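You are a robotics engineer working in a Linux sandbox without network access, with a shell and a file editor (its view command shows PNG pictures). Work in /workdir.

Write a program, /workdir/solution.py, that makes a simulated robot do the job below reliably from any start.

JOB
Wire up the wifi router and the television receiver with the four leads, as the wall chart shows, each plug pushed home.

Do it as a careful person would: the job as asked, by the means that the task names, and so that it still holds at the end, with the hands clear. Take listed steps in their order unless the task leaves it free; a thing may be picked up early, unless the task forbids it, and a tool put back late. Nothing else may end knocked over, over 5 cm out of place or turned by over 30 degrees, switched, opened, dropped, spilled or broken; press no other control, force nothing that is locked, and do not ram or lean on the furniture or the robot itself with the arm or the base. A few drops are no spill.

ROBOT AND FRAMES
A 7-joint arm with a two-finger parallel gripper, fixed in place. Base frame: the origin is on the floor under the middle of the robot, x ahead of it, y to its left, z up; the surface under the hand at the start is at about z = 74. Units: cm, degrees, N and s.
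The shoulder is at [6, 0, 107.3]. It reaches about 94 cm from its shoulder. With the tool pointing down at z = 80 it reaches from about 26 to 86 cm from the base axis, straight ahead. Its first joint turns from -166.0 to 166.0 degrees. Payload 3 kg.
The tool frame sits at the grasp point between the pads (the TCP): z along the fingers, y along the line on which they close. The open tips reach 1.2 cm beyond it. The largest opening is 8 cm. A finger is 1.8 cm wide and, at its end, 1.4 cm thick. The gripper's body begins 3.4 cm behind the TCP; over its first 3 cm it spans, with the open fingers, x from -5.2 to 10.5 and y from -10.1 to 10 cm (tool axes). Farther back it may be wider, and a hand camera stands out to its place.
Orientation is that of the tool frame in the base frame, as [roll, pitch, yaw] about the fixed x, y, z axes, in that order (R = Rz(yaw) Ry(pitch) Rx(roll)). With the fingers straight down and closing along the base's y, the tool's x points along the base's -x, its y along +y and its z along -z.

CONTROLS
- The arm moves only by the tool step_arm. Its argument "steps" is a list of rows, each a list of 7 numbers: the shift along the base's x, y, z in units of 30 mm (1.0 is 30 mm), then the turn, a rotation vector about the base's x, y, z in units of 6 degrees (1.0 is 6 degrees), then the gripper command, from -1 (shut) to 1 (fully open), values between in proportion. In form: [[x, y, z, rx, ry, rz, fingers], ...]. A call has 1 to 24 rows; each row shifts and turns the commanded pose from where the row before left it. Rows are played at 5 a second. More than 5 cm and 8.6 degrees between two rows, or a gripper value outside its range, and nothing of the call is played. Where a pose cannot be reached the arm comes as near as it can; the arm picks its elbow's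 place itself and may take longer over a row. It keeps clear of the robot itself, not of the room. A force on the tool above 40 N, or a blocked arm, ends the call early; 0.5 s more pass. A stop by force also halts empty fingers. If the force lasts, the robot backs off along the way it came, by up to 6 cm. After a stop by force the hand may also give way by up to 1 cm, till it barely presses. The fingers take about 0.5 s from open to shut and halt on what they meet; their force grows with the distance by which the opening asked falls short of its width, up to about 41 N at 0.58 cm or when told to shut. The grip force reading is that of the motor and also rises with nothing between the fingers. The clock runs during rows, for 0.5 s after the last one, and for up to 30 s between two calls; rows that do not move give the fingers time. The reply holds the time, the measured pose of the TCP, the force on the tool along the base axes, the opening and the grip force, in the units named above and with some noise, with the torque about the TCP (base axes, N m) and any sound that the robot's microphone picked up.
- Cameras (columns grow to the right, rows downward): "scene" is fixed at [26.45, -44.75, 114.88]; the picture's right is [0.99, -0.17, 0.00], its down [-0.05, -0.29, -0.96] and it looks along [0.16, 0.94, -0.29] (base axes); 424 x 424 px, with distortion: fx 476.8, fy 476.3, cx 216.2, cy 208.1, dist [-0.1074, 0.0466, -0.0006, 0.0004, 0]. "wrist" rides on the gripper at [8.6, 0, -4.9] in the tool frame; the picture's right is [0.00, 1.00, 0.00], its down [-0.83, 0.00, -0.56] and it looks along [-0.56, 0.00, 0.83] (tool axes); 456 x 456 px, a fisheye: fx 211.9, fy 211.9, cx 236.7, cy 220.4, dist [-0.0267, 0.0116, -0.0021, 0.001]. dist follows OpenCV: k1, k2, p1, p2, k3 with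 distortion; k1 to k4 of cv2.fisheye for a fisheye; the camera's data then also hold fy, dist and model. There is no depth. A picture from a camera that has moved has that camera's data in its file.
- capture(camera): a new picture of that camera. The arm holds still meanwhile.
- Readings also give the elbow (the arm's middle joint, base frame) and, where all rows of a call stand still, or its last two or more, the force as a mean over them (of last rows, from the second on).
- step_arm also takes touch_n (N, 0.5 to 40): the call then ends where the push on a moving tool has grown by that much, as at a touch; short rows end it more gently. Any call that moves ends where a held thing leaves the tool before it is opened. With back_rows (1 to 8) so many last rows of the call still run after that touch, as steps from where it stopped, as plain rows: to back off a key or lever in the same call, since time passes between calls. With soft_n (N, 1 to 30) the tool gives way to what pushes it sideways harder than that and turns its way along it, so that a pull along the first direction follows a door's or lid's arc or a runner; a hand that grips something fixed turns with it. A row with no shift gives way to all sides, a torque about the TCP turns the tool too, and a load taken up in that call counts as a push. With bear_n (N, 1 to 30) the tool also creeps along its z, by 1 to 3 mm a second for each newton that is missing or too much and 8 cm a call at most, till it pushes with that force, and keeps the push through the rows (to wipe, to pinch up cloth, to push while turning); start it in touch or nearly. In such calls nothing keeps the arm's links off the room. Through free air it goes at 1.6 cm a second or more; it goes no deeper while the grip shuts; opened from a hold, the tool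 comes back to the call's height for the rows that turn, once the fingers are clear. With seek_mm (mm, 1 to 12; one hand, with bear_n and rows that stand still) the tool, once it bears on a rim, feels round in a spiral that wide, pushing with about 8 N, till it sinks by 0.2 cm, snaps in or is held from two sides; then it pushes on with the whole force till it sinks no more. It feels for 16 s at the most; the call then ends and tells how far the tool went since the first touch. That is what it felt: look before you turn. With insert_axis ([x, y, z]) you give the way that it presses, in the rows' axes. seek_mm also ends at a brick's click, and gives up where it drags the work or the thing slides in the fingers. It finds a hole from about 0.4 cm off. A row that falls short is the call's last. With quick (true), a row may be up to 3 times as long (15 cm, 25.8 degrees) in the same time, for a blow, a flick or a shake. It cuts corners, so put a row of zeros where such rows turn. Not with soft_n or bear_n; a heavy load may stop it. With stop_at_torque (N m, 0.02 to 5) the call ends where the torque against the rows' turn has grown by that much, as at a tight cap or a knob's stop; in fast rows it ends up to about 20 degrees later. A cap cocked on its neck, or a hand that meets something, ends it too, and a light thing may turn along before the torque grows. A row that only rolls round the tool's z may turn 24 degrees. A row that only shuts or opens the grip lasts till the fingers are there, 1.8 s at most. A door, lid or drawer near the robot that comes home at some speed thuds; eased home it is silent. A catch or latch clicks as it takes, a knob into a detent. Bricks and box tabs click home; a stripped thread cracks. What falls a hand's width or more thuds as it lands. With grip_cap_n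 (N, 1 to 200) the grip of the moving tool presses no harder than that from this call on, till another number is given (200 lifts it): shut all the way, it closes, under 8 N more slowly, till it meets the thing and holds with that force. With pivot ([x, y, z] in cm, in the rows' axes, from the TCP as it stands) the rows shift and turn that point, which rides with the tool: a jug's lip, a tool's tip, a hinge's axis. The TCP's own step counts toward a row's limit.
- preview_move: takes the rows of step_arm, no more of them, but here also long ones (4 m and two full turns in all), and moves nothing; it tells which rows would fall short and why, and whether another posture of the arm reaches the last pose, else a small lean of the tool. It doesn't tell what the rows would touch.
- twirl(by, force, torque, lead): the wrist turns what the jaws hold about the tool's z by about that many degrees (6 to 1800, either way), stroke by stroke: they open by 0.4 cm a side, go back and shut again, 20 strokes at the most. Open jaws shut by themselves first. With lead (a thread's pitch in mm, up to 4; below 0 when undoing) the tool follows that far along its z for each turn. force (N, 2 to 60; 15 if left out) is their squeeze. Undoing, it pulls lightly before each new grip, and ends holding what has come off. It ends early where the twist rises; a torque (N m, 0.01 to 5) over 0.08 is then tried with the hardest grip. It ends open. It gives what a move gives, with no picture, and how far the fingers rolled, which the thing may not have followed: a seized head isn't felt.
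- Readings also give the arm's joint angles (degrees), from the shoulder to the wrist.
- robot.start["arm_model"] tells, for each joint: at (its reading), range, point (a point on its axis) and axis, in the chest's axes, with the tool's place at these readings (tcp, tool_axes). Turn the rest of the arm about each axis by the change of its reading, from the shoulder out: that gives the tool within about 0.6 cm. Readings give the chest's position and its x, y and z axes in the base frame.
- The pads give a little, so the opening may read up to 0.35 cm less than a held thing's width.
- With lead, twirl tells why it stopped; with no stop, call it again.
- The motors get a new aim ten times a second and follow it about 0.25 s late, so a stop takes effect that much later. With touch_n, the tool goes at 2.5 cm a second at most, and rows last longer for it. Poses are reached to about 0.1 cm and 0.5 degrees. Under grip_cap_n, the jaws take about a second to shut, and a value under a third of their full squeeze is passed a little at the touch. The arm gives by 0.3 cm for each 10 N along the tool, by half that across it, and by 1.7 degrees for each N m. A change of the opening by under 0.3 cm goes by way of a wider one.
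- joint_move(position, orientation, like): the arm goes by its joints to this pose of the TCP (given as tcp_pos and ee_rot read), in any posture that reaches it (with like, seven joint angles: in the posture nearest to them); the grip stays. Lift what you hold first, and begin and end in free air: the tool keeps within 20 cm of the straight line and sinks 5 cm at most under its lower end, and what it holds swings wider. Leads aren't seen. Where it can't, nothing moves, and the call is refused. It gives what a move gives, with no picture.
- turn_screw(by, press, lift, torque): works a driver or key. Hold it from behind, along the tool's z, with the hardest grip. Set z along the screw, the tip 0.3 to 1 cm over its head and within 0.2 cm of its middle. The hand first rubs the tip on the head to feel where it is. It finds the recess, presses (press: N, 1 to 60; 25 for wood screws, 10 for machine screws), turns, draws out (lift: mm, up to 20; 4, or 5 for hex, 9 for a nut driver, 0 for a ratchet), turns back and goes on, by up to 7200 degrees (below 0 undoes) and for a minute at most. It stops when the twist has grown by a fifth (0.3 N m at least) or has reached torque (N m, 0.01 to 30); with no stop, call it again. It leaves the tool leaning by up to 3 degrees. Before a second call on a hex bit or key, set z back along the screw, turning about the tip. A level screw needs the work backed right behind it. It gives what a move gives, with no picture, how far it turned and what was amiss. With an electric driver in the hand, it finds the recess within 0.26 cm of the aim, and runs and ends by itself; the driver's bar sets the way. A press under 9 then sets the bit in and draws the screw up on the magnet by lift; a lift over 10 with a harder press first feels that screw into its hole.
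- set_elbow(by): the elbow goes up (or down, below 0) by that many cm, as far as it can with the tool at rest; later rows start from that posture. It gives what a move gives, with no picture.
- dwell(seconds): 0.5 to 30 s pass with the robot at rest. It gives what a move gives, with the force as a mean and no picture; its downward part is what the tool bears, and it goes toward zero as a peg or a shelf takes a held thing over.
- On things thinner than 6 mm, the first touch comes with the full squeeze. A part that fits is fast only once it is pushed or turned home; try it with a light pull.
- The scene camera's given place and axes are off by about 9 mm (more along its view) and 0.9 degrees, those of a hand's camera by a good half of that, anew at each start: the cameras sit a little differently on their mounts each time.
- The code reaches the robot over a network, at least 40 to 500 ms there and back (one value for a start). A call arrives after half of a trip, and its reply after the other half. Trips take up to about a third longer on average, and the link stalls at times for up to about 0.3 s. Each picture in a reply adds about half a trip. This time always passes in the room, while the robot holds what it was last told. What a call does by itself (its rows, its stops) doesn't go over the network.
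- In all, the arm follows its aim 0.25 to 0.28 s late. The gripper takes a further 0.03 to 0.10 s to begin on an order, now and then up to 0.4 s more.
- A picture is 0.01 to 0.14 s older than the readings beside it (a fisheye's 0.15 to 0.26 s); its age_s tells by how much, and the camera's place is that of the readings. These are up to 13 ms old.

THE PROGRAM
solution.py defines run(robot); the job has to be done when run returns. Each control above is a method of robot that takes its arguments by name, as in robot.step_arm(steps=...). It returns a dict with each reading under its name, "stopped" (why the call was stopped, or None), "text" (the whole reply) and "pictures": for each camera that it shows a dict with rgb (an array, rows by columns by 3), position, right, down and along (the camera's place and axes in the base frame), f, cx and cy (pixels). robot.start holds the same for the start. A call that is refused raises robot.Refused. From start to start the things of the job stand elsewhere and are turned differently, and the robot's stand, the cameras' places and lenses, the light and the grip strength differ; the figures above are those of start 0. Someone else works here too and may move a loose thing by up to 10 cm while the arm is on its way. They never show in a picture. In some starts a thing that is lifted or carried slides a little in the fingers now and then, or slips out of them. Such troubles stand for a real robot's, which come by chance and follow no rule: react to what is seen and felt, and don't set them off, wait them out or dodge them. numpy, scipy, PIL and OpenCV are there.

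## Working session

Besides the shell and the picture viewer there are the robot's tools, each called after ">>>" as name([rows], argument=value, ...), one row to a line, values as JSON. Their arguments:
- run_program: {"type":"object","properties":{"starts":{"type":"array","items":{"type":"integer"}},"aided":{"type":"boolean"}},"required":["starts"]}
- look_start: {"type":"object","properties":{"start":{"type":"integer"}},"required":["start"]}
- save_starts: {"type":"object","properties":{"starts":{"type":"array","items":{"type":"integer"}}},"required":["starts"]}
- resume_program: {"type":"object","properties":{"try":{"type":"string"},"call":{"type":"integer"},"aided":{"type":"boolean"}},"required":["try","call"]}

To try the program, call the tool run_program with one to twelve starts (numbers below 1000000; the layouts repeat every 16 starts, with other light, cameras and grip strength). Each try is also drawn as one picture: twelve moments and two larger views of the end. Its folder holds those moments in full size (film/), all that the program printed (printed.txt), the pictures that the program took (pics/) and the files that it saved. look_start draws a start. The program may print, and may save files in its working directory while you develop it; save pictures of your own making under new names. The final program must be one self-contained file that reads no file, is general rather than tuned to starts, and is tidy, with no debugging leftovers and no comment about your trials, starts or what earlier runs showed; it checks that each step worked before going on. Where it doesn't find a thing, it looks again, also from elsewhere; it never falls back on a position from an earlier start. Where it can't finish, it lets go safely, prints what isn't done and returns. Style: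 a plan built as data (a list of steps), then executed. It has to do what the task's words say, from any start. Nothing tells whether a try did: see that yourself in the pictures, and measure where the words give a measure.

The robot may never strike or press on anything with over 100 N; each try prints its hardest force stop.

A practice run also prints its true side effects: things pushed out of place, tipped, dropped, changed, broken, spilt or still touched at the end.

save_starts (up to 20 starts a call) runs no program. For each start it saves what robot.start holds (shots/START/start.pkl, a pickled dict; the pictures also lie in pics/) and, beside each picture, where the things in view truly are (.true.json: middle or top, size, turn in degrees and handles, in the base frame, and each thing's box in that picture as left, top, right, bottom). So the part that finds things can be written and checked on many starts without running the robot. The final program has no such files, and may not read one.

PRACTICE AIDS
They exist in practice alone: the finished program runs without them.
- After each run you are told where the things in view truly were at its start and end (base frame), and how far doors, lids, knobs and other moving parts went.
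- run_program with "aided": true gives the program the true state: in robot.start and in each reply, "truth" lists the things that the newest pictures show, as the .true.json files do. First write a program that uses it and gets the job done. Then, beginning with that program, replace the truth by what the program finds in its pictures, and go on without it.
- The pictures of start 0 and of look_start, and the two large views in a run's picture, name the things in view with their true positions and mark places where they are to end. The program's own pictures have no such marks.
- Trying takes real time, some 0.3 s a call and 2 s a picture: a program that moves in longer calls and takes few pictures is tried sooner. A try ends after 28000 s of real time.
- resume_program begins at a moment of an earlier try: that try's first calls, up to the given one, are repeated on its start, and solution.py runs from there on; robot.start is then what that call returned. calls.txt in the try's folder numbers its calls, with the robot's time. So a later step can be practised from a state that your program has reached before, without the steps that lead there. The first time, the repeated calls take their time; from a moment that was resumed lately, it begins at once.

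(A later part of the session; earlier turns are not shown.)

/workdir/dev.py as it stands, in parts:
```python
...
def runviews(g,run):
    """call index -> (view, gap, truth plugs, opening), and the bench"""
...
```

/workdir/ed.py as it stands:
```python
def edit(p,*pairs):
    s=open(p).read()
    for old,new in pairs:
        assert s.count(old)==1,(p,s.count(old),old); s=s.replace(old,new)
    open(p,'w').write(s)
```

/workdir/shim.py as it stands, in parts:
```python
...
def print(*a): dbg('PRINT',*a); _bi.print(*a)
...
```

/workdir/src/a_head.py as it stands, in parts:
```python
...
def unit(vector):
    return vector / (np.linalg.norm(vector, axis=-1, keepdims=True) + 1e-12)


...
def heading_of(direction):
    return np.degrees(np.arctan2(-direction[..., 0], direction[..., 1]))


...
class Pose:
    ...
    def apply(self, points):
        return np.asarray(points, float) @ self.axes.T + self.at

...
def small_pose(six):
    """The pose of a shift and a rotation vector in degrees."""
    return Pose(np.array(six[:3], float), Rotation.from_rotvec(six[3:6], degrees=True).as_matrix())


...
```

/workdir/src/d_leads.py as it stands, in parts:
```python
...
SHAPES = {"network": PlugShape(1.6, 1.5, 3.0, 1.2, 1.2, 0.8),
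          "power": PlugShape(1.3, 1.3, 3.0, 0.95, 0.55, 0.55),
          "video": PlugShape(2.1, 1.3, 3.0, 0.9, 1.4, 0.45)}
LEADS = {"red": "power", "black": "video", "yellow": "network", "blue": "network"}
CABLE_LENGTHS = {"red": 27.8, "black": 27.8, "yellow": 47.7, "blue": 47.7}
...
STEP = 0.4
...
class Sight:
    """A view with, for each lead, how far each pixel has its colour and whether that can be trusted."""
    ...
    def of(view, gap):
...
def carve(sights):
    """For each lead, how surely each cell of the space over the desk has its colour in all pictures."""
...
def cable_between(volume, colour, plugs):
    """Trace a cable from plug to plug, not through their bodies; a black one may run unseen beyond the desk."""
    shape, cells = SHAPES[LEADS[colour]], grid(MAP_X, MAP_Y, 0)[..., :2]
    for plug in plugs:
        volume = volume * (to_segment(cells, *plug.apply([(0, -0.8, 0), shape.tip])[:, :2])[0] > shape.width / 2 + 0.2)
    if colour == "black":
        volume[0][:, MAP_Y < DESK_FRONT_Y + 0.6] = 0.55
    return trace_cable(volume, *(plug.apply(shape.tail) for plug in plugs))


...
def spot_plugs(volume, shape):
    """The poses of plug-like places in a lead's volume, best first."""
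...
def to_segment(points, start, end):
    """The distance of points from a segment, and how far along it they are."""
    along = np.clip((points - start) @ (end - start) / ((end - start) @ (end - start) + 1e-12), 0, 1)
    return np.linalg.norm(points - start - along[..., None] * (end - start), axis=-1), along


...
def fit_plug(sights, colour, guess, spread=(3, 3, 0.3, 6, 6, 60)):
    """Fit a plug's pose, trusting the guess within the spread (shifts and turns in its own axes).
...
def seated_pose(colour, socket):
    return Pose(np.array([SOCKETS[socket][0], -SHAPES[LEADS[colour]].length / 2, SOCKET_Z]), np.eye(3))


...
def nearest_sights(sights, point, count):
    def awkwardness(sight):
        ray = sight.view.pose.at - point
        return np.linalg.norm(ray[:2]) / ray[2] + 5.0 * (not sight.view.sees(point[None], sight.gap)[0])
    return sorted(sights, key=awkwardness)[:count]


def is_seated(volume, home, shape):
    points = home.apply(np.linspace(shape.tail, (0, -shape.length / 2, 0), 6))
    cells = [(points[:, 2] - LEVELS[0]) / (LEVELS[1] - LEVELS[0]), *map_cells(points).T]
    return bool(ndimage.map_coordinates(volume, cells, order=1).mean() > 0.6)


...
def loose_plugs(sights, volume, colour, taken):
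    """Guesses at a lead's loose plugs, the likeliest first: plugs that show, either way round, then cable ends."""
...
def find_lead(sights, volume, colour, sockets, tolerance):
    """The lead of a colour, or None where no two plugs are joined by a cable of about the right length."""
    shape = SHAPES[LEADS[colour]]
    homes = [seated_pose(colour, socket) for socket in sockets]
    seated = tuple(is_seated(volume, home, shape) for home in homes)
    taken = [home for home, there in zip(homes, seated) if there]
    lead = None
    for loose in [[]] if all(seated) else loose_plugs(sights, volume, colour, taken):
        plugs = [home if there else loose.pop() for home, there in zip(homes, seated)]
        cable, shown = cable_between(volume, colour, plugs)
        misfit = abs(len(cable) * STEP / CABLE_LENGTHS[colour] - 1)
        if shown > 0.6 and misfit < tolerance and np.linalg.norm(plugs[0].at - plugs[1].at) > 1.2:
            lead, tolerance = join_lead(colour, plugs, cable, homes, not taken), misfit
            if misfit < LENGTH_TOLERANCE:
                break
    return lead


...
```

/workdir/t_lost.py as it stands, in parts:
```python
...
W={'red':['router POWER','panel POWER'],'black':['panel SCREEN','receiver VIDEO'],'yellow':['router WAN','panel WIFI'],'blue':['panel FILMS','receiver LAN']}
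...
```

```bash
cd /workdir && cat src/g_job.py
```

```text
# ---------------------------------------------------------------------------------- the job

TRAVEL_Z = 12.0
CARRY_Z = 7.0
GUARD_N = 4.0
PUSH_N = 18.0
HOME = hand_pose((0, -14, 17), 0, 10)
CALIBRATION_POSES = [hand_pose(*pose) for pose in (
    ((-14, -11, 12), 35, 0, 0), ((-27, -7, 10), 0, 8, 22), ((-14, -11, 12), -35, 10, 0), ((1, -7, 10), 0, 5, -22),
    ((14, -11, 12), 35, 5, 0), ((25, -7, 10), 0, 8, 22), ((14, -11, 12), -35, -5, 0))]


def survey_poses(offset):
    """A zigzag over the desk, so that cables running either way show their height."""
    return [hand_pose((x + offset, -5, 17)) if k % 2 else hand_pose((x + offset, -19, 16 - abs(offset) / 2), 0, -10)
            for k, x in enumerate(range(-36, 37, 12))]


def holding_level(held, x, y):
    """The hand at carrying height, turned so that its plug is level and faces the wall."""
    return Pose(np.array([x, y, CARRY_Z]), held.axes.T)


class Job:
    def __init__(self, robot):
        self.arm = Arm(robot)
        self.wiring = None
        self.scene = None
        self.dragged_at = []
        self.deepest = {}
        self.doubtful = set()

    # Getting to know the place.

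    def find_bench(self):
        arm, pictures = self.arm, self.arm.robot.start["pictures"]
        views = [View.of(pictures["scene"]), View.of(pictures["wrist"], arm.measured())]
        for heading in (30.0, -60.0, 30.0, None):
            bench, fit = locate_bench(views)
            if fit > 0.6:
                arm.bench = bench
                return
            if heading is None:
                raise Trouble("the equipment is not in sight")
            arm.go(Pose(turn("z", heading) @ arm.pose.at, turn("z", heading) @ arm.pose.axes))
            views = [View.of(arm.robot.capture(camera="scene")["pictures"]["scene"]), *views[1:], arm.raw_view()]

    def measure_sockets(self):
        arm = self.arm
        arm.go(hand_pose((arm.pose.at[0], -18, max(arm.pose.at[2], 24))), rest=0)
        for offset in ((0, 0, 0), (0, -4, 2), (-6, -2, 0), (6, -2, 0)):
            arm.go(HOME.shifted(offset))
            view = arm.raw_view()
            correction, fit = match_socket_row(arm.in_bench(view))
            if fit > 0.6:
                break
        else:
            raise Trouble("the sockets do not show")
        arm.bench = arm.bench @ correction
        sightings = []
        for number, pose in enumerate([None, *CALIBRATION_POSES]):
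            if pose:
                arm.go(pose)
                view = arm.raw_view()
            found = find_sockets(arm.in_bench(view), 1.5 if number < 3 else 0.7, arm.gap)
            if found:
                sightings.append((view, found))
                arm.bench, arm.seat, error = fit_bench(sightings, arm.bench)
        if len(sightings) < 6 or error > 0.4:
            raise Trouble("the sockets' places do not agree between pictures")

    def read_wall_chart(self):
        for y, z in ((-7, 24), (-10, 26), (-6, 22)):
            self.wiring = read_chart([self.look_from(hand_pose((x, y, z), 0, 8)).view for x in (17, 0, -17)])
            if self.wiring:
                return
        raise Trouble("the wall chart cannot be read")

    def survey(self):
        """Look over the whole desk; if a lead is not made out, from other places too, allowing for hidden bends."""
        arm, sights = self.arm, []
        self.scene = None
        arm.rise(TRAVEL_Z)
        arm.opening = 8.0
        for offset, tolerance in ((0.0, LENGTH_TOLERANCE), (5.0, 0.25), (-4.0, 0.55)):
            poses = survey_poses(offset)
            sights = sights[-7:] if offset > 0 else []
            for pose in poses if arm.pose.at[0] < 0 else poses[::-1]:
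                self.keep_posture()
                sights.append(self.look_from(pose))
            volumes = carve(sights)
            leads = {colour: find_lead(sights, volumes[colour], colour, sockets, tolerance)
                     for colour, sockets in self.wiring.items()}
            if all(leads.values()):
                crossings = [c for pair in combinations(leads.values(), 2) for c in find_crossings(sights, *pair)]
                depths = {socket: standing_out(sights, colour, socket) for colour, lead in leads.items()
                          for socket, seated in zip(self.wiring[colour], lead.seated) if seated}
                self.deepest = {socket: min(depth, self.deepest.get(socket, 0.3)) for socket, depth in depths.items()}
                self.scene = Scene(leads, crossings, depths, self.wiring, arm.shoulder)
                return
        raise Trouble("cannot make out the " + " and the ".join(c for c in LEADS if not leads[c]) + " lead")

    def keep_posture(self):
        """Return to a plain posture if the elbow has wandered or the wrist has rolled over."""
        arm = self.arm
        joints = np.abs(arm.reading["joint angles"])
        if joints[2] > 50.0 or joints[4] > 100.0:
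            arm.move(Pose(np.array([arm.pose.at[0], -18.0, 17.0]), arm.pose.axes), rest=0)
            arm.move(HOME)
            arm.unwind(HOME)

    def look_from(self, pose):
        """A sight from a pose, or from as near to it as the arm comes."""
        if not self.arm.move(pose) and self.arm.reading["stopped"]:
            raise Trouble(self.arm.reading["stopped"])
        return self.arm.sight()

    # Making room.

    def shut_on(self, grip):
        """Come down round something, feeling the way, and shut the fingers."""
        arm = self.arm
        down = (arm.move(grip.shifted(0.6 * UP), pace=0.5, rest=0, touch_n=GUARD_N)
                and arm.move(grip, pace=0.12, touch_n=GUARD_N))
        if not down and arm.pose.at[2] > grip.at[2] + 0.15:
            raise Trouble("something is in the way of the fingers")
        arm.set_fingers(0.0)

    def drag(self, drag):
        arm = self.arm
        self.dragged_at.append(drag.at)
        grip = hand_pose([*drag.at[:2], grip_height(drag.at[2])], drag.heading)
        arm.opening = CABLE_OPENING
        arm.go(grip.shifted([0, 0, TRAVEL_Z - 2]), grip.shifted([0, 0, 4.0]))
        patch = grid(np.linspace(-0.6, 0.6, 13), np.linspace(-0.8, 0.8, 5), 0)
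        between = Pose(drag.at, turn("z", drag.heading)).apply(patch)
        if arm.sight().mask(drag.colour, between)[0].max(0).mean() < 0.4:
            raise Trouble(f"the {drag.colour} cable is not where it was")
        self.shut_on(grip)
        if not 0.12 < arm.gap < 0.7:
            raise Trouble(f"missed the {drag.colour} cable")
        self.doubtful.update(self.wiring[drag.colour])
        turned = hand_pose(grip.at + drag.lift * UP, drag.heading + drag.swing)
        route = [grip.shifted(drag.lift * UP), *map(turned.shifted, np.linspace((0, 0, 0), (*drag.shift, 0), 6))]
        arm.move(*map(self.eased, route), pace=1.0, rest=0, touch_n=GUARD_N)
        if arm.gap < 0.12:
            raise Trouble(f"the {drag.colour} cable has slipped out")
        down = hand_pose([*arm.pose.at[:2], FINGERTIP + 0.45], heading_of(-arm.pose.axes[:, 0]))
        arm.move(down, pace=1.0, rest=0, touch_n=GUARD_N)
        arm.set_fingers(CABLE_OPENING)

    def eased(self, pose):
        """Close to the robot, tip the hand outward so that the wrist stays bent."""
        outward = np.r_[pose.at[:2] - self.arm.shoulder, 0.0]
        tip = float(np.clip(42.0 - np.linalg.norm(outward), 0.0, 12.0))
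        tipping = small_pose([0, 0, 0, *(tip * np.cross(UP, unit(outward)))])
        return Pose(pose.at + 0.03 * tip * UP, tipping.axes @ pose.axes)

    def next_end(self, colour):
        """The end to plug in next: a free one, and the one that pulls the lead after it."""
        lead, xs = self.scene.leads[colour], [SOCKETS[name][0] for name in self.wiring[colour]]
        if any(lead.seated):
            return lead.seated.index(False)
        leading = int(lead.plugs[0].at[0] + lead.plugs[1].at[0] < sum(xs))
        room_for_other = (lead.plugs[leading].at[0] - xs[1 - leading]) * (1 if leading else -1) > 5.0
        swap = room_for_other and not self.scene.is_free(colour, leading) and self.scene.is_free(colour, 1 - leading)
        return 1 - leading if swap else leading

    def hindrances(self, colour, end, stubborn):
        """The leads to drag before this plug can go in, the most pressing first, each with a cost to bring down."""
        scene = self.scene
        lead = scene.leads[colour]
        spot = lead.plugs[end].at[:2]
        left, right = (SOCKETS[name][0] for name in self.wiring[colour])
        loose = [other for other in scene.others(colour) if not all(other.seated)]

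        def still_on_top(shapes):
            overlap = (short_of(scene.distance(colour, shapes), 3.5) ** 2).sum(1)
            taken_along = scene.nodes(colour)[:, :2] + (shapes - scene.nodes(other.colour)[:, :2]).mean(1)[:, None]
            return (0.5 * overlap + 2.0 * scene.edge_cost(colour, taken_along)
                    + scene.plugs_cost(other.colour, shapes, (0.15, 0.15)))

        def still_shut_in(shapes):
            return 2.0 * np.abs(shapes[..., 1].min(1) + 27.0) + short_of(scene.distance(colour, shapes).min(1), 4.0)

        def still_beside(shapes):
            room = np.linalg.norm(shapes - spot, axis=-1).min(1)
            passed_over = np.abs(winding(shapes - spot) - winding(other.line[:, :2] - spot)) > 180.0
            return 2.0 * short_of(room, 4.8) + 20.0 * passed_over + scene.plugs_cost(other.colour, shapes, (0.15, 0.15))

        def still_awkward(shapes):
            moved = np.linalg.norm(shapes[:, -end] - spot, axis=1)
            return scene.plugs_cost(colour, shapes, (0.4, 1.0) if end else (1.0, 0.4)) + stubborn * short_of(moved, 4.0)

        for other in [] if any(lead.seated) else loose:
            x, y = other.line[:, 0], other.line[:, 1]
            in_loop = ((x > left - 3) & (x < right + 3)).any() and y.min() > -25.3
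            if scene.lies_on(other.colour, colour):
                yield other.colour, still_on_top
            elif CABLE_LENGTHS[colour] > 40 and in_loop and not any(other.seated):
                yield other.colour, still_shut_in
        if stubborn or not scene.is_free(colour, end):
            for other in loose if len(self.dragged_at) % 2 else []:
                if scene.distance(other.colour, spot) < 3.5:
                    yield other.colour, still_beside
            yield colour, still_awkward

    # Handling a plug.

    def locate_plug(self, colour, end):
        """Measure a loose plug from close by, ending right above it; glare may spoil one of the pictures."""
        arm, plug = self.arm, self.scene.leads[colour].plugs[end]
        heading = heading_of(plug.axes[:, 1])
        spot = Pose(plug.at * [1, 1, 0], turn("z", heading))
        arm.opening = 5.0
        sights = []
        for offset in ((-5.0, 3.0, 10.0), (5.0, 3.0, 10.0), (0.0, 0.0, 6.5)):
            at = spot.apply(offset)
            sights.append(self.look_from(hand_pose((at[0], min(at[1], -4.0), at[2]), heading)))
        seen, overlaps = fit_plug(sights, colour, plug, (1, 1, 0.3, 6, 6, 20))
        if np.median(overlaps) < 0.72 or min(overlaps) < 0.35 or np.linalg.norm(seen.at - plug.at) > 0.8:
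            raise Trouble(f"the {colour} plug is not where it was")
        return resting_pose(seen, SHAPES[LEADS[colour]])

    def grasp(self, colour, plug, extra_lean=0.0):
        """Take a plug by its sides; gives its pose in the hand."""
        arm, shape = self.arm, SHAPES[LEADS[colour]]
        place = np.array([0.0, -GRIP_BACK, PLUG_GRIP_Z - shape.height / 2]) + extra_lean * np.array([0.0, -0.015, 0.01])
        grip = plug @ hand_pose(place, 0, LEAN + extra_lean)
        arm.opening = shape.width + 0.9
        arm.go(grip.shifted([0, 0, 4.0]))
        self.shut_on(grip)
        self.check_hold(colour)
        return Pose((arm.pose.inverse() @ plug).at * [1, 0, 1], grip.axes.T @ plug.axes)

    def check_hold(self, colour):
        shape = SHAPES[LEADS[colour]]
        if not shape.width - 0.3 < self.arm.gap < shape.widest_hold:
            raise Trouble(f"the {colour} plug is not squarely in the fingers")

    def carry(self, colour, socket, held):
        """Bring the plug in front of its socket; a long way ends a little beyond, to draw slack along."""
        arm, x = self.arm, SOCKETS[socket][0]
        start = arm.pose
        route = [start.shifted([0, 0, CARRY_Z - start.at[2]])]
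        if abs(x - start.at[0]) > 28.0:
            route.append(holding_level(held, x + 5.0 * np.sign(x - start.at[0]), -11.0))
        arrived = arm.move(*route, holding_level(held, x, -7.5), pace=1.0, touch_n=GUARD_N)
        self.check_hold(colour)
        if not arrived:
            raise Trouble(f"the {colour} lead has caught on something")

    def push(self, colour, socket, held):
        """Press the held plug inward, feeling for the way; whether it snapped in or reached its full depth."""
        arm = self.arm
        arm.play([arm.row()] * 2, bear_n=PUSH_N, seek_mm=4, insert_axis=[float(v) for v in arm.bench.axes[:, 1]])
        arm.aim = arm.measured()
        self.check_hold(colour)
        return arm.clicked or abs(seated_pose(colour, socket).at[1] - (arm.pose @ held).at[1]) < 0.3

    def insert(self, colour, socket, held):
        arm, shape = self.arm, SHAPES[LEADS[colour]]
        for rise in (0.0, 0.5, -0.5):
            mouth = seated_pose(colour, socket).shifted([0.0, -shape.nose_length, rise]) @ held.inverse()
            arm.clicked = False
            arm.go(mouth.shifted(-1.8 * INWARD), pace=1.0, rest=0, touch_n=GUARD_N)
            if arm.move(mouth.shifted(-0.7 * INWARD), pace=0.5, touch_n=GUARD_N):
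                arm.move(mouth.shifted(0.4 * INWARD), pace=0.25, rest=0, touch_n=2.5)
            self.check_hold(colour)
            if self.push(colour, socket, held):
                return
            arm.move(arm.pose.shifted(-1.2 * INWARD), pace=0.4, rest=0)
        raise Trouble(f"the {colour} plug does not go into {socket}")

    def lay_down(self, colour, held):
        """Put the plug in the fingers on a free place of the desk."""
        arm, here = self.arm, self.arm.pose
        places = grid(here.at[0] + np.arange(-14.0, 15.0), np.arange(-21.0, -8.0), 0).reshape(-1, 3)[:, :2]
        places = places[np.abs(places[:, 0]) < DESK_HALF_X - 4]
        room = finger_room(places, np.tile(INWARD[:2], (len(places), 1)), 3.0, 0.3, self.scene.things(colour))
        place = places[np.argmax(np.minimum(room, 2.0) - 0.08 * np.linalg.norm(places - here.at[:2], axis=1))]
        arm.move(Pose(np.array([here.at[0], min(here.at[1], -6.0), here.at[2]]), here.axes),
                 holding_level(held, *place), pace=1.0, rest=0, touch_n=GUARD_N)
        arm.move(arm.pose.shifted([0, 0, PLUG_GRIP_Z + 0.1 - arm.pose.at[2]]), pace=0.5, rest=0, touch_n=GUARD_N)

    def let_go(self):
        if self.arm.opening == 0.0:
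            self.arm.set_fingers(self.arm.gap + 0.9)
        self.arm.rise(TRAVEL_Z)

    def plug_in(self, colour, end):
        socket = self.wiring[colour][end]
        plug = self.locate_plug(colour, end)
        held = self.grasp(colour, plug, extra_lean_for(plug))
        try:
            self.carry(colour, socket, held)
            self.insert(colour, socket, held)
        except Trouble:
            if self.arm.gap > 0.12:
                self.lay_down(colour, held)
            raise
        self.dragged_at = []
        self.doubtful = self.doubtful - {socket} if self.arm.clicked else self.doubtful | {socket}

    def press_home(self, colour, socket):
        """Push in again a plug that has worked loose, did not click or had its cable pulled at."""
        plug = seated_pose(colour, socket).shifted((self.deepest[socket] - self.scene.standing_out[socket]) * INWARD)
        self.arm.go(hand_pose((plug.at[0], -5.0, TRAVEL_Z), 0, LEAN), rest=0)
        self.arm.clicked = False
        if not self.push(colour, socket, self.grasp(colour, plug)):
            raise Trouble(f"the {colour} plug does not go home in {socket}")
        self.deepest[socket] = np.inf
        self.doubtful.discard(socket)

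    # A lead from start to end.

    def is_home(self, socket):
        return socket in self.deepest and self.scene.standing_out[socket] < self.deepest[socket] + 0.14

    def next_move(self, colour, stubborn):
        """What to do next for a lead, as a method and its arguments; None when both its plugs are home."""
        lead = self.scene.leads[colour]
        for socket in self.scene.taken_sockets(colour):
            if not self.is_home(socket) or (all(lead.seated) and socket in self.doubtful):
                return self.press_home, colour, socket
        if all(lead.seated):
            return None
        end = self.next_end(colour)
        for hindrance in self.hindrances(colour, end, stubborn):
            drag = self.scene.best_drag(*hindrance, self.dragged_at)
            if drag:
                return self.drag, drag
        return self.plug_in, colour, end

    def connect(self, colour):
        """Work on a lead, looking again after every move, until both its plugs are home."""
        self.dragged_at, failures = [], 0
        if self.scene is None:
            self.survey()
        for _ in range(16):
            move = self.next_move(colour, failures > 1)
            if move is None:
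                return
            try:
                self.keep_posture()
                move[0](*move[1:])
                failures = 0
            except Trouble as trouble:
                print(f"{colour} lead: {trouble}; looking again")
                failures += 1
            self.let_go()
            self.survey()
        if self.next_move(colour, False):
            raise Trouble("its plugs are not both home")

    def order(self):
        """Short leads first, as they then hang clear of the desk; among equals the one that lies on top."""
        def rank(colour):
            equals = [other for other in LEADS if CABLE_LENGTHS[other] == CABLE_LENGTHS[colour]]
            covered = any(self.scene.lies_on(other, colour) for other in equals)
            return CABLE_LENGTHS[colour], covered, -max(self.scene.leads[colour].line[:, 1].min(), -26.0)
        return sorted(LEADS, key=rank)

    def unfinished(self):
        return [f"the {colour} plug is not seen home in {socket}" for colour in LEADS for socket in self.wiring[colour]
                if self.scene is None or not self.is_home(socket)]

    def withdraw(self):
        self.let_go()
        self.arm.go(HOME.shifted([0, -4, 6]))


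# ---------------------------------------------------------------------------------- the plan

@dataclass(frozen=True)
class Step:
    what: str
    action: object
    arguments: tuple = ()
    vital: bool = False


def preparation(job):
    return [Step("find the equipment", job.find_bench, vital=True),
            Step("measure the sockets", job.measure_sockets, vital=True),
            Step("read the wall chart", job.read_wall_chart, vital=True),
            Step("find the leads", job.survey, vital=True)]


def wiring_plan(job):
    """Each lead is connected, and gone over again once the others are in."""
    steps = [Step(f"{verb} the {colour} lead ({' to '.join(job.wiring[colour])})", job.connect, (colour,))
             for verb in ("connect", "check") for colour in job.order()]
    return [*steps, Step("take the hand clear", job.withdraw)]


def execute(job, plan):
    """Carry out the steps in turn; False if a vital one failed."""
    for step in plan:
        try:
            step.action(*step.arguments)
        except (Trouble, job.arm.robot.Refused) as trouble:
            print(f"Could not {step.what}: {trouble}")
            job.let_go()
            if step.vital:
                return False
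    return True


def run(robot):
    job = Job(robot)
    if execute(job, preparation(job)):
        execute(job, wiring_plan(job))
        undone = job.unfinished()
    else:
        undone = ["no lead is connected"]
    print("Not done: " + "; ".join(undone) if undone else "Done: all eight plugs are home.")
```

```bash
cd /workdir && cat src/c_bench.py shim.py t_next.py t_regress.py mkresume.py ed.py
```

```text
# ---------------------------------------------------------------------------------- the bench

def bench_likeness(views, places):
    """How well the pictures fit a bench at each place (x, y, heading), from -1 to 1."""
    points, wanted = [], []
    for xs, ys, zs, counts, brightness, warmth in PATCHES:
        patch = grid(*(np.linspace(*span, count) for span, count in zip((xs, ys, zs), counts))).reshape(-1, 3)
        points.append(patch)
        wanted.append(np.tile([np.log(brightness), warmth], (len(patch), 1)))
    points, wanted = np.vstack(points), np.vstack(wanted).astype(np.float32)
    total, weight = np.zeros(len(places)), np.zeros(len(places))
    for view in views:
        logs = np.log(cv2.GaussianBlur(view.rgb, (0, 0), 1.5) + 8.0)
        tones = np.dstack([logs.mean(2), logs[..., 0] - logs[..., 2]])
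        for first in range(0, len(places), 2000):
            part = slice(first, first + 2000)
            x, y, heading = places[part].T[..., None]
            cos, sin = np.cos(np.radians(heading)), np.sin(np.radians(heading))
            world = np.stack(np.broadcast_arrays(x + cos * points[:, 0] - sin * points[:, 1],
                                                 y + sin * points[:, 0] + cos * points[:, 1],
                                                 ROUGH_DESK_Z + points[:, 2]), -1)
            pixels = view.project(world).astype(np.float32)
            seen = view.inside(pixels)
            if view.hand is not None:
                seen &= pixels[..., 1] < view.lens["cy"] + 0.7 * view.lens["f"]
            seen = seen[..., None].astype(np.float32)
            count = seen.sum(1, keepdims=True) + 1e-3
            found = cv2.remap(tones, pixels[..., 0], pixels[..., 1], cv2.INTER_LINEAR)
            a, b = ((v - (v * seen).sum(1, keepdims=True) / count) * seen for v in (found, wanted))
            match = (a * b).sum(1) / np.sqrt(((a * a).sum(1) + 1.0) * ((b * b).sum(1) + 1.0))
            share = count.ravel() / len(points)
            total[part] += match.mean(1) * share
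            weight[part] += share
    return total / np.maximum(weight, 0.6 * len(views))


def locate_bench(views):
    """Search all round the robot for the row of boxes; gives its pose in the base frame and the fit."""
    aside, ahead, heading = grid(np.arange(-45, 46, 3.0), np.arange(39, 94, 3.0),
                                 np.arange(-180, 180, 5.0)).reshape(-1, 3).T
    cos, sin = np.cos(np.radians(heading)), np.sin(np.radians(heading))
    places = np.c_[cos * aside - sin * ahead, sin * aside + cos * ahead, heading]
    steps = grid(*[np.arange(-2.0, 3.0)] * 3).reshape(-1, 3)
    for keep, size in ((20, 1.2), (3, 0.5), (1, 0.25)):
        best = places[np.argsort(-bench_likeness(views, places))[:keep]]
        places = (best[:, None] + steps * size).reshape(-1, 3)
    fits = bench_likeness(views, places)
    x, y, heading = places[fits.argmax()]
    return Pose(np.array([x, y, ROUGH_DESK_Z]), turn("z", heading)), fits.max()


CELL = 0.05


def socket_likeness(view, name, reach, depth=0.0):
    """How much each place (x, z) within reach of a socket's own looks like that socket."""
    x, kind = SOCKETS[name]
    width, height = MOUTHS[kind]
    half_x, half_z, margin = 25, 19, int(round(reach / CELL))
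    across, up = np.abs(grid(np.arange(-half_x, half_x + 1), np.arange(-half_z, half_z + 1), 0)[..., :2]
                        * CELL).transpose(2, 0, 1)
    beyond = np.hypot(across, up) - width / 2 if kind == "power" else np.maximum(across - width / 2, up - height / 2)
    outlined = name.startswith("receiver")
    pattern = np.exp(-(beyond / 0.07) ** 2) if outlined else np.clip(0.5 + beyond / CELL, 0, 1)
    ray = np.array([x, depth, SOCKET_Z]) - view.pose.at
    blur = 0.7 * np.linalg.norm(ray) / view.lens["f"] / CELL
    pattern = ndimage.gaussian_filter(pattern, blur * np.hypot(ray[[0, 2]], ray[1]) / ray[1], mode="nearest")
    points = grid(x + CELL * np.arange(-half_x - margin, half_x + margin + 1), depth,
                  SOCKET_Z + CELL * np.arange(-half_z - margin, half_z + margin + 1))
    patch = view.sample(points, view.rgb.mean(2), cv2.INTER_CUBIC)
    return cv2.matchTemplate(patch, pattern.astype(np.float32), cv2.TM_CCOEFF_NORMED)


def match_socket_row(view):
    """How the whole row of sockets is shifted and turned from where it is thought to be, and how well it fits."""
    best, reach, step = (0.0, np.zeros(6)), 6.0, 0.5
    margin = int(round(reach / CELL))
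    names = [name for name in SOCKETS if not name.startswith("receiver")]

    @cache
    def likeness(name, steps):
        fits = socket_likeness(view, name, reach, steps * step)[:, margin - 35:margin + 36]
        return (ndimage.maximum_filter(fits, 5) + fits) / 2

    for depth in np.arange(-5.0, 5.1, step):
        for heading in np.arange(-5.0, 5.1, 1.0):
            slope = np.tan(np.radians(heading))
            fits = [likeness(name, round((depth + slope * SOCKETS[name][0]) / step)) for name in names]
            place, fit = peak(np.mean(fits, 0))
            if fit > best[0]:
                best = fit, np.array([(place[0] - margin) * CELL, depth, (place[1] - 35) * CELL, 0, 0, heading])
    return small_pose(best[1]), best[0]


def find_sockets(view, reach, gap):
    """The pixel of each socket that shows clearly."""
    found = {}
    for name, (x, _) in SOCKETS.items():
        centre = np.array([x, 0.0, SOCKET_Z])
        ray = centre - view.pose.at
        around = centre + grid([-1.2, 0, 1.2], 0, [-0.9, 0.9]).reshape(-1, 3)
        if np.linalg.norm(ray) > 32 or unit(ray)[1] < 0.55 or not view.sees(around, gap).all():
            continue
        place, fit = peak(socket_likeness(view, name, reach))
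        if fit > (0.55 if name.startswith("receiver") else 0.75):
            aside, up = place * CELL - reach
            found[name] = view.project(centre + [aside, 0.0, up])
    return found


def fit_bench(sightings, bench):
    """Fit the bench's pose and the hand camera's seat to sockets seen in views (base frame)."""
    def poses(values):
        return bench @ small_pose([*values[:3], 0, 0, values[3]]), small_pose(values[4:])

    def misfit(values):
        frame, seat = poses(values)
        errors = [(replace(view, pose=view.pose @ seat).project(
            frame.apply([[SOCKETS[name][0], 0.0, SOCKET_Z] for name in found])) - list(found.values())).ravel()
            for view, found in sightings]
        expected = [(frame.at[2] - ROUGH_DESK_Z) / 1.0, *(values[4:7] / 0.8), *(values[7:] / 0.8)]
        return np.concatenate([*errors, 0.3 * np.array(expected)])

    result = least_squares(misfit, np.zeros(10), loss="soft_l1", f_scale=0.4)
    return *poses(result.x), float(np.median(np.abs(result.fun[:-7])))


def chart_line(view, name):
    """The colour of the line that the wall chart draws down from a socket, or None."""
    x = CHART_SCALE * SOCKETS[name][0]
    strip = np.log(view.sample(grid(np.arange(x - 1.1, x + 1.1, 0.1), WALL_Y, np.linspace(*CHART_LINES_Z, 6))) + 10.0)
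    ink = np.quantile(strip.reshape(-1, 3), 0.75, axis=0) - strip
    strength = np.sort(ink.max(2), 1)[:, 1]
    if strength.max() < 0.3:
        return None
    absorbed = unit(ink[strength.argmax()].mean(0))
    return max(CHART_INKS, key=lambda colour: absorbed @ unit(np.array(CHART_INKS[colour])))


def read_chart(views):
    """For each lead its two sockets, the left one first; None unless the reading makes sense."""
    lines = {name: chart_line(min(views, key=lambda view: abs(view.pose.at[0] - CHART_SCALE * x)), name)
             for name, (x, _) in SOCKETS.items()}
    wiring = {colour: [name for name in SOCKETS if lines[name] == colour] for colour in LEADS}
    fits = all([SOCKETS[name][1] for name in names] == [LEADS[colour]] * 2 for colour, names in wiring.items())
    return wiring if fits else None




# ---- development recorder
import pickle as _pk, time as _tm, builtins as _bi
_LOG=open('dbg.txt','w')
def dbg(*a): _bi.print(*a,file=_LOG,flush=True)
def print(*a): dbg('PRINT',*a); _bi.print(*a)
class _Rec:
    def __init__(s,robot,replay=None,upto=0):
        s._r=robot; s.log=[]; s.Refused=robot.Refused if robot is not None else Exception
        s.old=replay; s.upto=upto; s.truth=None
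        s.start=replay[0][2] if replay else robot.start
        s._add('start',{},s.start)
    def _add(s,name,k,r):
        q=dict(r)
        q['pictures']={c:{**p,'rgb':cv2.imencode('.png',np.asarray(p['rgb']))[1]} for c,p in r.get('pictures',{}).items()}
        s.log.append((name,k,q))
    def __getattr__(s,name):
        def call(**k):
            i=len(s.log)
            if s.old and i<=s.upto:
                assert s.old[i][0]==name,(i,name,s.old[i][0]); r=s.old[i][2]
            else: r=getattr(s._r,name)(**k)
            s._add(name,k,r)
            if name=='joint_move': dbg('     posture',i,_r(s.log[-2][2].get('joint angles',0),0),_r(r['joint angles'],0),r['stopped'])
            if name=='capture' and 'truth' in r: s.truth=r['truth']
            for l in r['text'].split('\n'):
                if 'leant' in l or 'out of reach' in l or (l.startswith('heard') and l!='heard: snap') or (l.startswith('stopped') and 'as much as was asked' not in l and 'it sank and bears' not in l): dbg('     !',i,l[:170])
            ja=r.get('joint angles')
            if ja and abs(ja[4])>75: dbg('     ! joints',i,ja)
            return r
        return call
def _load(path):
    L=_pk.load(open(path,'rb'))
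    for _,_,r in L:
        for p in r['pictures'].values(): p['rgb']=cv2.imdecode(p['rgb'],cv2.IMREAD_UNCHANGED)
    return L
def _r(v,n=1): return np.round(np.asarray(v,float),n).tolist()
def _ang(p): return _r(Rotation.from_matrix(p.axes).as_euler('ZXY',degrees=True),0)
def _truth(job,colour,near):
    T=[(job.arm.bench.inverse().apply(t['centre']),t.get('yaw'),t.get('tilt')) for t in job.arm.robot.truth or [] if t['name']==colour+' plug']
    return min(T,key=lambda t:np.linalg.norm(t[0]-near)) if T else None
_SCENES=[]
def _wrap(name,before=None,after=None):
    f=getattr(Job,name)
    def g(self,*a):
        if before: before(self,*a)
        r=f(self,*a)
        if after: after(self,r,*a)
        return r
    setattr(Job,name,g)
def _n(j): return f"[{len(j.arm.robot.log)-1} {j.arm.reading['time_s']:.0f}s]"
def _scene(j,r):
    s=j.scene; _SCENES.append((len(j.arm.robot.log)-1,{c:(l.line,[(p.at,p.axes) for p in l.plugs],l.seated) for c,l in s.leads.items()}))
    dbg(_n(j),'scene',' | '.join(c[:3]+' '+' '.join('IN' if st else '%.0f,%.0f,%.1f/%.0f,%.0f,%.0f'%(*p.at,*_ang(p)) for p,st in zip(l.plugs,l.seated)) for c,l in s.leads.items()),[c.upper[:3]+'>'+c.lower[:3] for c in s.crossings])
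def _located(j,p,c,e):
    t=_truth(j,c,p.at); dbg(_n(j),'plug',c,e,_r(p.at[:2]),_ang(p)[0],'err',t and (_r(p.at-t[0],2),t[1] is not None and round(wrap(_ang(p)[0]-t[1]-45)),t[2]))
def _grasped(j,held,c,p,extra=0):
    if extra or pitch_of(p): dbg('   LEAN',extra,round(pitch_of(p)),j.arm.gap,_r(j.arm.pose.at-p.at,2))
    if _HAND: j.arm.sight()
def _ins0(j,c,s,held):
    if _HAND: j.arm.sight()
    p=j.arm.pose@held; t=_truth(j,c,p.at)
    if t and (np.linalg.norm(t[0]-p.at-[0,-.2*(c=='black'),0])>.3 or abs((t[2] or 90)-90)>4): dbg(_n(j),'SLID? gap',j.arm.gap,'held',_r(held.at,2),'true-held',_r(t[0]-p.at,2),t[2])
def _push1(j,r,c,s,held): dbg(_n(j),'push',s,r,j.arm.clicked,j.arm.gap,_r((j.arm.pose@held).at-seated_pose(c,s).at,2))
def _drag0(j,d):
    _SCENES.append((len(j.arm.robot.log)-1,(d.colour,d.at,d.shift)))
    dbg(_n(j),'drag',(d.colour,_r(d.at),round(d.heading),d.lift,d.swing,_r(d.shift)))
def _drag1(j,r,d):
    if np.linalg.norm(j.arm.pose.at[:2]-d.at[:2]-d.shift)>1: dbg('   DRAG SHORT',_r(j.arm.pose.at))
_hindrances=Job.hindrances
def _hind(j,c,e,st):
    for r in _hindrances(j,c,e,st):
        dbg('   hindered',c,e,st,'move',r[0],r[1].__name__,_r(j.scene.plug_margins(c,e,j.scene.nodes(c)[None,:,:2],j.scene.things(c))[:,0])); yield r
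Job.hindrances=_hind
def _cal(j,r):
    a=j.arm; dbg('bench',_r(a.bench.at,2),'shoulder',_r(a.shoulder)); _pk.dump(((a.bench.at,a.bench.axes),(a.seat.at,a.seat.axes)),open('cal.pkl','wb'))
_wrap('survey',None,_scene); _wrap('locate_plug',None,_located); _wrap('grasp',None,_grasped); _wrap('insert',_ins0); _wrap('push',None,_push1)
_wrap('drag',_drag0,_drag1); _wrap('measure_sockets',None,_cal); _wrap('press_home',lambda j,c,s:dbg('PRESS',s,j.deepest[s],j.scene.standing_out[s])); _wrap('lay_down',lambda j,c,h:dbg('LAY',c))
_HAND=False
_REPLAY=None
_run=run
def run(robot):
    rec=_Rec(robot,_load(_REPLAY[0]),_REPLAY[1]) if _REPLAY else _Rec(robot)
    try: _run(rec)
    finally: _pk.dump(rec.log,open('rec.pkl','wb')); _pk.dump(_SCENES,open('scenes.pkl','wb'))
from t_plan import *
# t_next.py run:call:colour ... : perceive the survey that ended at that call and draw the next move
ims=[]; cache={}
for arg in sys.argv[1:]:
    run,n,colour=arg.split(':'); run='runs/'+run
    if run not in cache: cache={run:runviews(g,run)}
    V,B=cache[run]; ks=[k for k in V if k<=int(n)][-7:]; sights=[Sight.of(*V[k][:2]) for k in ks]; vol=carve(sights)
    leads={c:find_lead(sights,vol[c],c,W[c],0.25) for c in LEADS}; X=[c for p in combinations(leads.values(),2) for c in find_crossings(sights,*p)]
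    job=Job.__new__(Job); job.wiring=W; job.scene=sc=Scene(leads,X,{},W,B.inverse().apply([6,0,0])[:2]); job.dragged_at=[]
    im=canvas(arg); ims.append(im); e=job.next_end(colour)
    for c,l in leads.items(): drawlead(im,c,l.line,l.plugs)
    print(arg,[x.upper[:3]+'>'+x.lower[:3] for x in X],'end',e,'free',sc.is_free(colour,e),sc.plug_margins(colour,e,sc.nodes(colour)[None,:,:2],sc.things(colour))[:,0].round(1),'lean',extra_lean_for(resting_pose(leads[colour].plugs[e],leads[colour].shape)))
    for h in job.hindrances(colour,e,False):
        d=sc.best_drag(*h,job.dragged_at); print('    ',h[0],h[1].__name__,d and (d.at.round(1),d.lift,d.swing,d.shift.round(1)))
        if d:
            cv2.arrowedLine(im,px(d.at),px(d.at[:2]+d.shift),(0,160,0),2,tipLength=.15)
            nodes=sc.nodes(d.colour)[:,:2]; m=np.linalg.norm((nodes[1:]+nodes[:-1])/2-d.at[:2],axis=1).argmin(); k=int(round(np.linalg.norm(d.shift)/2)); st=leads[d.colour].seated
            drawline(im,follow(follow(nodes,st,m,4,np.zeros((1,2)),d.swing/4)[-1,0],st,m,k,d.shift[None]/k)[-1,0],d.colour,1); break
cv2.imwrite('v/a.png',mont(ims,2))
from t_plan import *
for run in sys.argv[1:]:
    V,B=runviews(g,run); S=[(n,s) for n,s in pickle.load(open(run+'/scenes.pkl','rb')) if isinstance(s,dict)]; worst=[]; ratios=[]; t0=time.time()
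    for n,s in S:
        ks=[k for k in V if k<=n][-7:]; sights=[Sight.of(*V[k][:2]) for k in ks]; vol=carve(sights)
        for c,(line,plugs,seated) in s.items():
            l=find_lead(sights,vol[c],c,W[c],LENGTH_TOLERANCE)
            if l is None: print('  lost',run,n,c); continue
            d=cKDTree(line).query(l.line)[0].max(); dp=max(np.linalg.norm(p.at-q[0]) for p,q in zip(l.plugs,plugs)); worst.append(max(d,dp))
            if max(d,dp)>0.5 or l.seated!=seated: print('  differs',run,n,c,round(d,1),round(dp,1),l.seated,seated)
    print(run,len(S),'worst',round(max(worst),2),round((time.time()-t0)/len(S),1),'s',flush=True); del V
import pickle,sys,glob,re
(b,s)=pickle.load(open(sys.argv[1]+'/cal.pkl','rb')); sh=re.search(r'shoulder (\[.*\])',open(sys.argv[1]+'/dbg.txt').read())[1]
open('solution.py','w').write(''.join(open(f).read() for f in sorted(glob.glob('src/*.py'))+['shim.py'])+f'''
def _prep(job):
    a=job.arm
    a.bench=Pose(np.array({b[0].tolist()}),np.array({b[1].tolist()})); a.seat=Pose(np.array({s[0].tolist()}),np.array({s[1].tolist()}))
    job.wiring={{'red':['router POWER','panel POWER'],'black':['panel SCREEN','receiver VIDEO'],'yellow':['router WAN','panel WIFI'],'blue':['panel FILMS','receiver LAN']}}
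    _cal(job,None)
    return [Step("find the leads", job.survey, vital=True)]
preparation=_prep
Arm.shoulder=property(lambda a:np.array({sh}))
''')
def edit(p,*pairs):
    s=open(p).read()
    for old,new in pairs:
        assert s.count(old)==1,(p,s.count(old),old); s=s.replace(old,new)
    open(p,'w').write(s)
```

```bash
cd /workdir && python - <<'E'
from ed import edit
edit('src/d_leads.py',("""        volume = volume * (to_segment(cells, *plug.apply([(0, -0.8, 0), shape.tip])[:, :2])[0] > shape.width / 2 + 0.2)
""","""        body = to_segment(cells, *plug.apply([(0, -0.8, 0), shape.tip])[:, :2])[0] < shape.width / 2 + 0.2
        volume = np.where(body, np.float32(0.06), volume)
"""))
E
cat t_plan.py; cat t_lost.py; cat > t_cands.py <<'E'
from t_plan import *
for arg in sys.argv[1:]:
    run,n,colour=arg.split(':'); run='runs/'+run
    V,B=runviews(g,run); ks=[k for k in V if k<=int(n)][-7:]; sights=[Sight.of(*V[k][:2]) for k in ks]; vol=carve(sights)[colour]
    shape=SHAPES[LEADS[colour]]; homes=[seated_pose(colour,s) for s in W[colour]]; seated=[is_seated(vol,h,shape) for h in homes]; taken=[h for h,t in zip(homes,seated) if t]
    print(arg,seated)
    spots=[s for s in spot_plugs(vol,shape) if all(np.linalg.norm((s.at-h.at)[:2])>3 for h in taken)]
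    for s in spots[:4]+[spot @ small_pose([0, 0, 0, 0, 0, 180]) for spot in spots[:2]]:
        p,o=fit_plug(nearest_sights(sights,s.at,3),colour,s,(1,1,.5,8,8,20)); print('  ',p.at.round(1),round(heading_of(p.axes[:,1])),np.round(o,2))
    for loose in loose_plugs(sights,vol,colour,taken):
        plugs=[h if t else loose.pop() for h,t in zip(homes,seated)]; cable,shown=cable_between(vol,colour,plugs)
        leave=[round(float(unit((cable[k]-cable[j])[:2])@-p.axes[:2,1]),2) for p,(j,k) in zip(plugs,((0,5),(-1,-6)))]
        print('    ',[(p.at.round(1).tolist(),round(heading_of(p.axes[:,1]))) for p in plugs],round(len(cable)*STEP/CABLE_LENGTHS[colour],2),round(shown,2),leave)
E
grep -n "scene\|PRINT" runs/020_start123/dbg.txt | head; python t_cands.py 020_start102:755:red 020_start123:129:black
```

```text
from dev import *
import time
g=loadsrc(); globals().update(g)
W={'red':['router POWER','panel POWER'],'black':['panel SCREEN','receiver VIDEO'],'yellow':['router WAN','panel WIFI'],'blue':['panel FILMS','receiver LAN']}
COL={'red':(0,0,220),'black':(0,0,0),'yellow':(0,190,220),'blue':(220,80,0)}
K=6
def px(p): return tuple(np.round([(p[0]+48)*K,(3-p[1])*K]).astype(int).tolist())
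def canvas(title):
    im=np.full((38*K,96*K,3),255,np.uint8); cv2.rectangle(im,px((-44.5,0)),px((44.5,-29)),(190,190,190),1)
    for n,(x,_) in SOCKETS.items(): cv2.circle(im,px((x,0)),2,(120,120,120),-1)
    cv2.putText(im,title,(3,14),0,.5,(0,120,0),1); return im
def drawline(im,line,c,w=2): cv2.polylines(im,[np.array([px(p) for p in line])],False,COL[c],w,cv2.LINE_AA)
def drawlead(im,c,line,plugs):
    drawline(im,line,c); sh=SHAPES[LEADS[c]]
    for p in plugs: cv2.fillPoly(im,[np.array([px(q) for q in p.apply([[-sh.width/2,-1.5,0],[sh.width/2,-1.5,0],[sh.width/2,1.5,0],[0,2.6,0],[-sh.width/2,1.5,0]])])],COL[c])
if __name__=='__main__':
  ims=[]
  for s in map(int,sys.argv[1:]):
    V=loadviews(g,f'runs/008_start{s}')[-7:]; t=time.time(); B=Pose(*pickle.load(open(f'runs/008_start{s}/views.pkl','rb'))['bench'])
    S=[Sight.of(v,gap) for v,gap,T in V]; vol=carve(S)
    leads={c:find_lead(S,vol[c],c,W[c]) for c in LEADS}
    if not all(leads.values()): print(s,leads); continue
    X=[c for p in combinations(leads.values(),2) for c in find_crossings(S,*p)]
    job=Job.__new__(Job); job.wiring=W; job.scene=sc=Scene(leads,X,{},W,B.inverse().apply([6,0,0])[:2]); t1=time.time()
    print(s,round(t1-t,1),[(x.upper[:3],x.lower[:3]) for x in X],[c[:3] for c in job.order()],[[int(sc.is_free(c,e)) for e in (0,1)] for c in LEADS])
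    im=canvas(str(s)); ims.append(im)
    for c,l in leads.items(): drawlead(im,c,l.line,l.plugs)
    for c in ('red','black'):
        e=job.next_end(c); h=job.hindrance(c,e,False)
        if h:
            t=time.time(); d=sc.best_drag(*h); print('    ',c,e,sc.plug_margins(c,e,sc.nodes(c)[None,:,:2],sc.things(c))[:,0].round(1),d and (d.colour,d.at.round(1),round(d.heading),d.lift,d.shift.round(1)),round(time.time()-t,1))
            if d:
                cv2.arrowedLine(im,px(d.at),px(d.at[:2]+d.shift),(0,160,0),2,tipLength=.15)
                nodes=sc.nodes(d.colour)[:,:2]; n=np.linalg.norm((nodes[1:]+nodes[:-1])/2-d.at[:2],axis=1).argmin(); k=int(round(np.linalg.norm(d.shift)/2))
                drawline(im,follow(nodes,leads[d.colour].seated,np.array([n]),[d.shift[None]/k]*k)[-1,0],d.colour,1)
  cv2.imwrite('v/a.png',mont(ims,2))
from t_plan import *
# t_lost.py run colour after_call [n sights] : the volume of a lead in the survey after that call, with each guess
run,colour,after=sys.argv[1],sys.argv[2],int(sys.argv[3]); n=int(sys.argv[4]) if len(sys.argv)>4 else 7
V,B=runviews(g,run); ks=[k for s in surveys(V) for k in s if k>after][:n]; print(ks)
sights=[Sight.of(*V[k][:2]) for k in ks]; vol=carve(sights)[colour]; shape=SHAPES[LEADS[colour]]
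W={'red':['router POWER','panel POWER'],'black':['panel SCREEN','receiver VIDEO'],'yellow':['router WAN','panel WIFI'],'blue':['panel FILMS','receiver LAN']}
homes=[seated_pose(colour,s) for s in W[colour]]; seated=[is_seated(vol,h,shape) for h in homes]; taken=[h for h,t in zip(homes,seated) if t]
Z=3; base=cv2.resize((vol.max(0).T[::-1]*255).clip(0,255).astype(np.uint8),None,fx=Z,fy=Z); im=np.dstack([base]*3)
P=lambda p:(int(map_cells(p)[0]*Z),int((len(MAP_Y)-map_cells(p)[1])*Z))
for sp in spot_plugs(vol,shape)[:5]:
    p,ov=fit_plug(nearest_sights(sights,sp.at,3),colour,sp,(1,1,.5,8,8,20)); print('spot',sp.at.round(1),ang(g,sp),p.at.round(1),ang(g,p),np.round(ov,2))
for i,loose in enumerate(loose_plugs(sights,vol,colour,taken)):
    plugs=[h if t else loose.pop() for h,t in zip(homes,seated)]; cable,shown=cable_between(vol,colour,plugs)
    print(i,[(p.at.round(1).tolist(),ang(g,p)[0]) for p in plugs],round(shown,2),round(len(cable)*STEP/CABLE_LENGTHS[colour],2))
    col=[(0,0,255),(0,255,0),(255,0,0),(0,255,255),(255,0,255)][i%5]
    cv2.polylines(im,[np.array([P(p) for p in cable])+i],False,col,1)
    for p in plugs: cv2.arrowedLine(im,P(p.apply(shape.tail)),P(p.apply(shape.tip)),col,1)
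c=[p for p in np.argwhere(vol.max(0)>.7)]; x=MAP_X[int(np.median([p[0] for p in c]))]
near=nearest_sights(sights,np.array([x,-18,0.5]),3); pics=np.hstack([cv2.resize(bgr(s.view.rgb,1.4),(480,480)) for s in near])
cv2.imwrite('v/a.png',np.vstack([im,pics]))
2:[37 55s] scene red -21,-10,0.7/-12,-0,-1 -11,-12,0.6/-12,0,5 | bla 7,-13,0.5/-16,-1,-23 18,-17,0.5/-16,1,16 | yel 7,-7,0.8/-5,1,0 33,-9,0.7/-7,-1,-4 | blu -30,-13,0.8/17,0,10 -5,-5,0.8/16,1,3 ['yel>bla']
5:[70 113s] scene red -22,-9,0.7/25,0,-5 IN | bla 7,-14,0.5/-15,-2,-25 18,-17,0.5/-16,0,16 | yel 7,-7,0.8/-5,1,-0 33,-9,0.7/-6,0,-3 | blu -30,-13,0.8/17,1,9 -5,-5,0.8/16,1,4 ['yel>bla']
8:[103 169s] scene red IN IN | bla 7,-14,0.5/-16,-2,-24 18,-17,0.5/-16,1,17 | yel 7,-7,0.8/-5,1,0 33,-9,0.7/-6,-0,-3 | blu -30,-13,0.8/17,1,10 -5,-5,0.8/15,0,4 ['yel>bla']
11:PRINT Could not connect the black lead (panel SCREEN to receiver VIDEO): cannot make out the black lead
12:PRINT Could not connect the yellow lead (router WAN to panel WIFI): cannot make out the black lead
13:PRINT Could not connect the blue lead (panel FILMS to receiver LAN): cannot make out the black lead
14:PRINT Could not check the red lead (router POWER to panel POWER): cannot make out the black lead
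15:PRINT Could not check the black lead (panel SCREEN to receiver VIDEO): cannot make out the black lead
16:PRINT Could not check the yellow lead (router WAN to panel WIFI): cannot make out the black lead
17:PRINT Could not check the blue lead (panel FILMS to receiver LAN): cannot make out the black lead
020_start102:755:red [False, True]
   [-15.5  -8.6   0.8] 40 [0.88 0.86 0.85]
   [-15.3  -8.9   0.8] -139 [0.71 0.74 0.74]
     [([-15.5, -8.6, 0.8], 40), ([-10.0, -1.5, 3.6], 0)] 0.83 0.99 [0.98, 0.95]
     [([-15.3, -8.9, 0.8], -139), ([-10.0, -1.5, 3.6], 0)] 1.09 0.86 [-0.84, 0.95]
     [([-15.5, -8.6, 0.8], 40), ([-10.0, -1.5, 3.6], 0)] 0.83 0.99 [0.98, 0.95]
020_start123:129:black [False, False]
   [ 18.3 -19.7   0.6] 158 [0.77 0.67 0.73]
   [ 20.3 -18.    0.6] 36 [0.82 0.8  0.79]
   [ 18.1 -20.    0.6] -13 [0.85 0.82 0.81]
   [ 20.3 -18.    0.6] -143 [0.76 0.73 0.79]
     [([20.3, -18.0, 0.6], 36), ([18.3, -19.7, 0.6], 158)] 0.22 0.26 [-0.7, 0.3]
     [([18.1, -20.0, 0.6], -13), ([18.3, -19.7, 0.6], 158)] 1.02 0.96 [1.0, -0.34]
     [([18.1, -20.0, 0.6], -13), ([20.3, -18.0, 0.6], 36)] 0.88 1.0 [1.0, 1.0]Traceback (most recent call last):
  File "/workdir/t_cands.py", line 12, in <module>
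    leave=[round(float(unit((cable[k]-cable[j])[:2])@-p.axes[:2,1]),2) for p,(j,k) in zip(plugs,((0,5),(-1,-6)))]
                             ~~~~~^^^
IndexError: index 5 is out of bounds for axis 0 with size 4
```

```bash
cd /workdir && python - <<'E'
from ed import edit
edit('src/d_leads.py',("""        misfit = abs(len(cable) * STEP / CABLE_LENGTHS[colour] - 1)
""","""        doubles_back = any((stub[-1] - stub[0]) @ plug.axes[:, 1] > 0
                           for plug, stub in zip(plugs, (cable[:6], cable[:-7:-1])))
        misfit = abs(len(cable) * STEP / CABLE_LENGTHS[colour] - 1) + 0.3 * doubles_back
"""))
E
(python t_regress.py runs/020_start107 runs/020_start103 runs/020_start114 runs/020_start111 runs/020_start102 > r1.txt 2>&1 &
python t_regress.py runs/020_start104 runs/020_start110 runs/020_start100 runs/020_start106 runs/020_start123 runs/020_start101 > r2.txt 2>&1 ; wait); cat r1.txt r2.txt
```

```text
  differs runs/020_start107 155 black 0.7 0.0 (False, False) (False, False)
runs/020_start107 20 worst 0.67 4.1 s
runs/020_start103 13 worst 0.0 2.6 s
runs/020_start114 14 worst 0.0 2.2 s
runs/020_start111 11 worst 0.0 2.7 s
  differs runs/020_start102 987 red 0.8 0.1 (False, True) (False, True)
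runs/020_start102 28 worst 0.79 3.1 s
runs/020_start104 15 worst 0.0 3.9 s
runs/020_start110 15 worst 0.0 3.0 s
runs/020_start100 14 worst 0.0 2.5 s
runs/020_start106 14 worst 0.0 3.0 s
runs/020_start123 3 worst 0.0 4.1 s
runs/020_start101 12 worst 0.0 2.6 s
```

```bash
cd /workdir && cat src/*.py shim.py > solution.py && python -c "import ast;ast.parse(open('solution.py').read())" && rm -rf old/src_021 && cp -r src old/src_021 && df -h . | tail -1
```

```text
/dev/vda        252G  4.9G   77G   6% /
```

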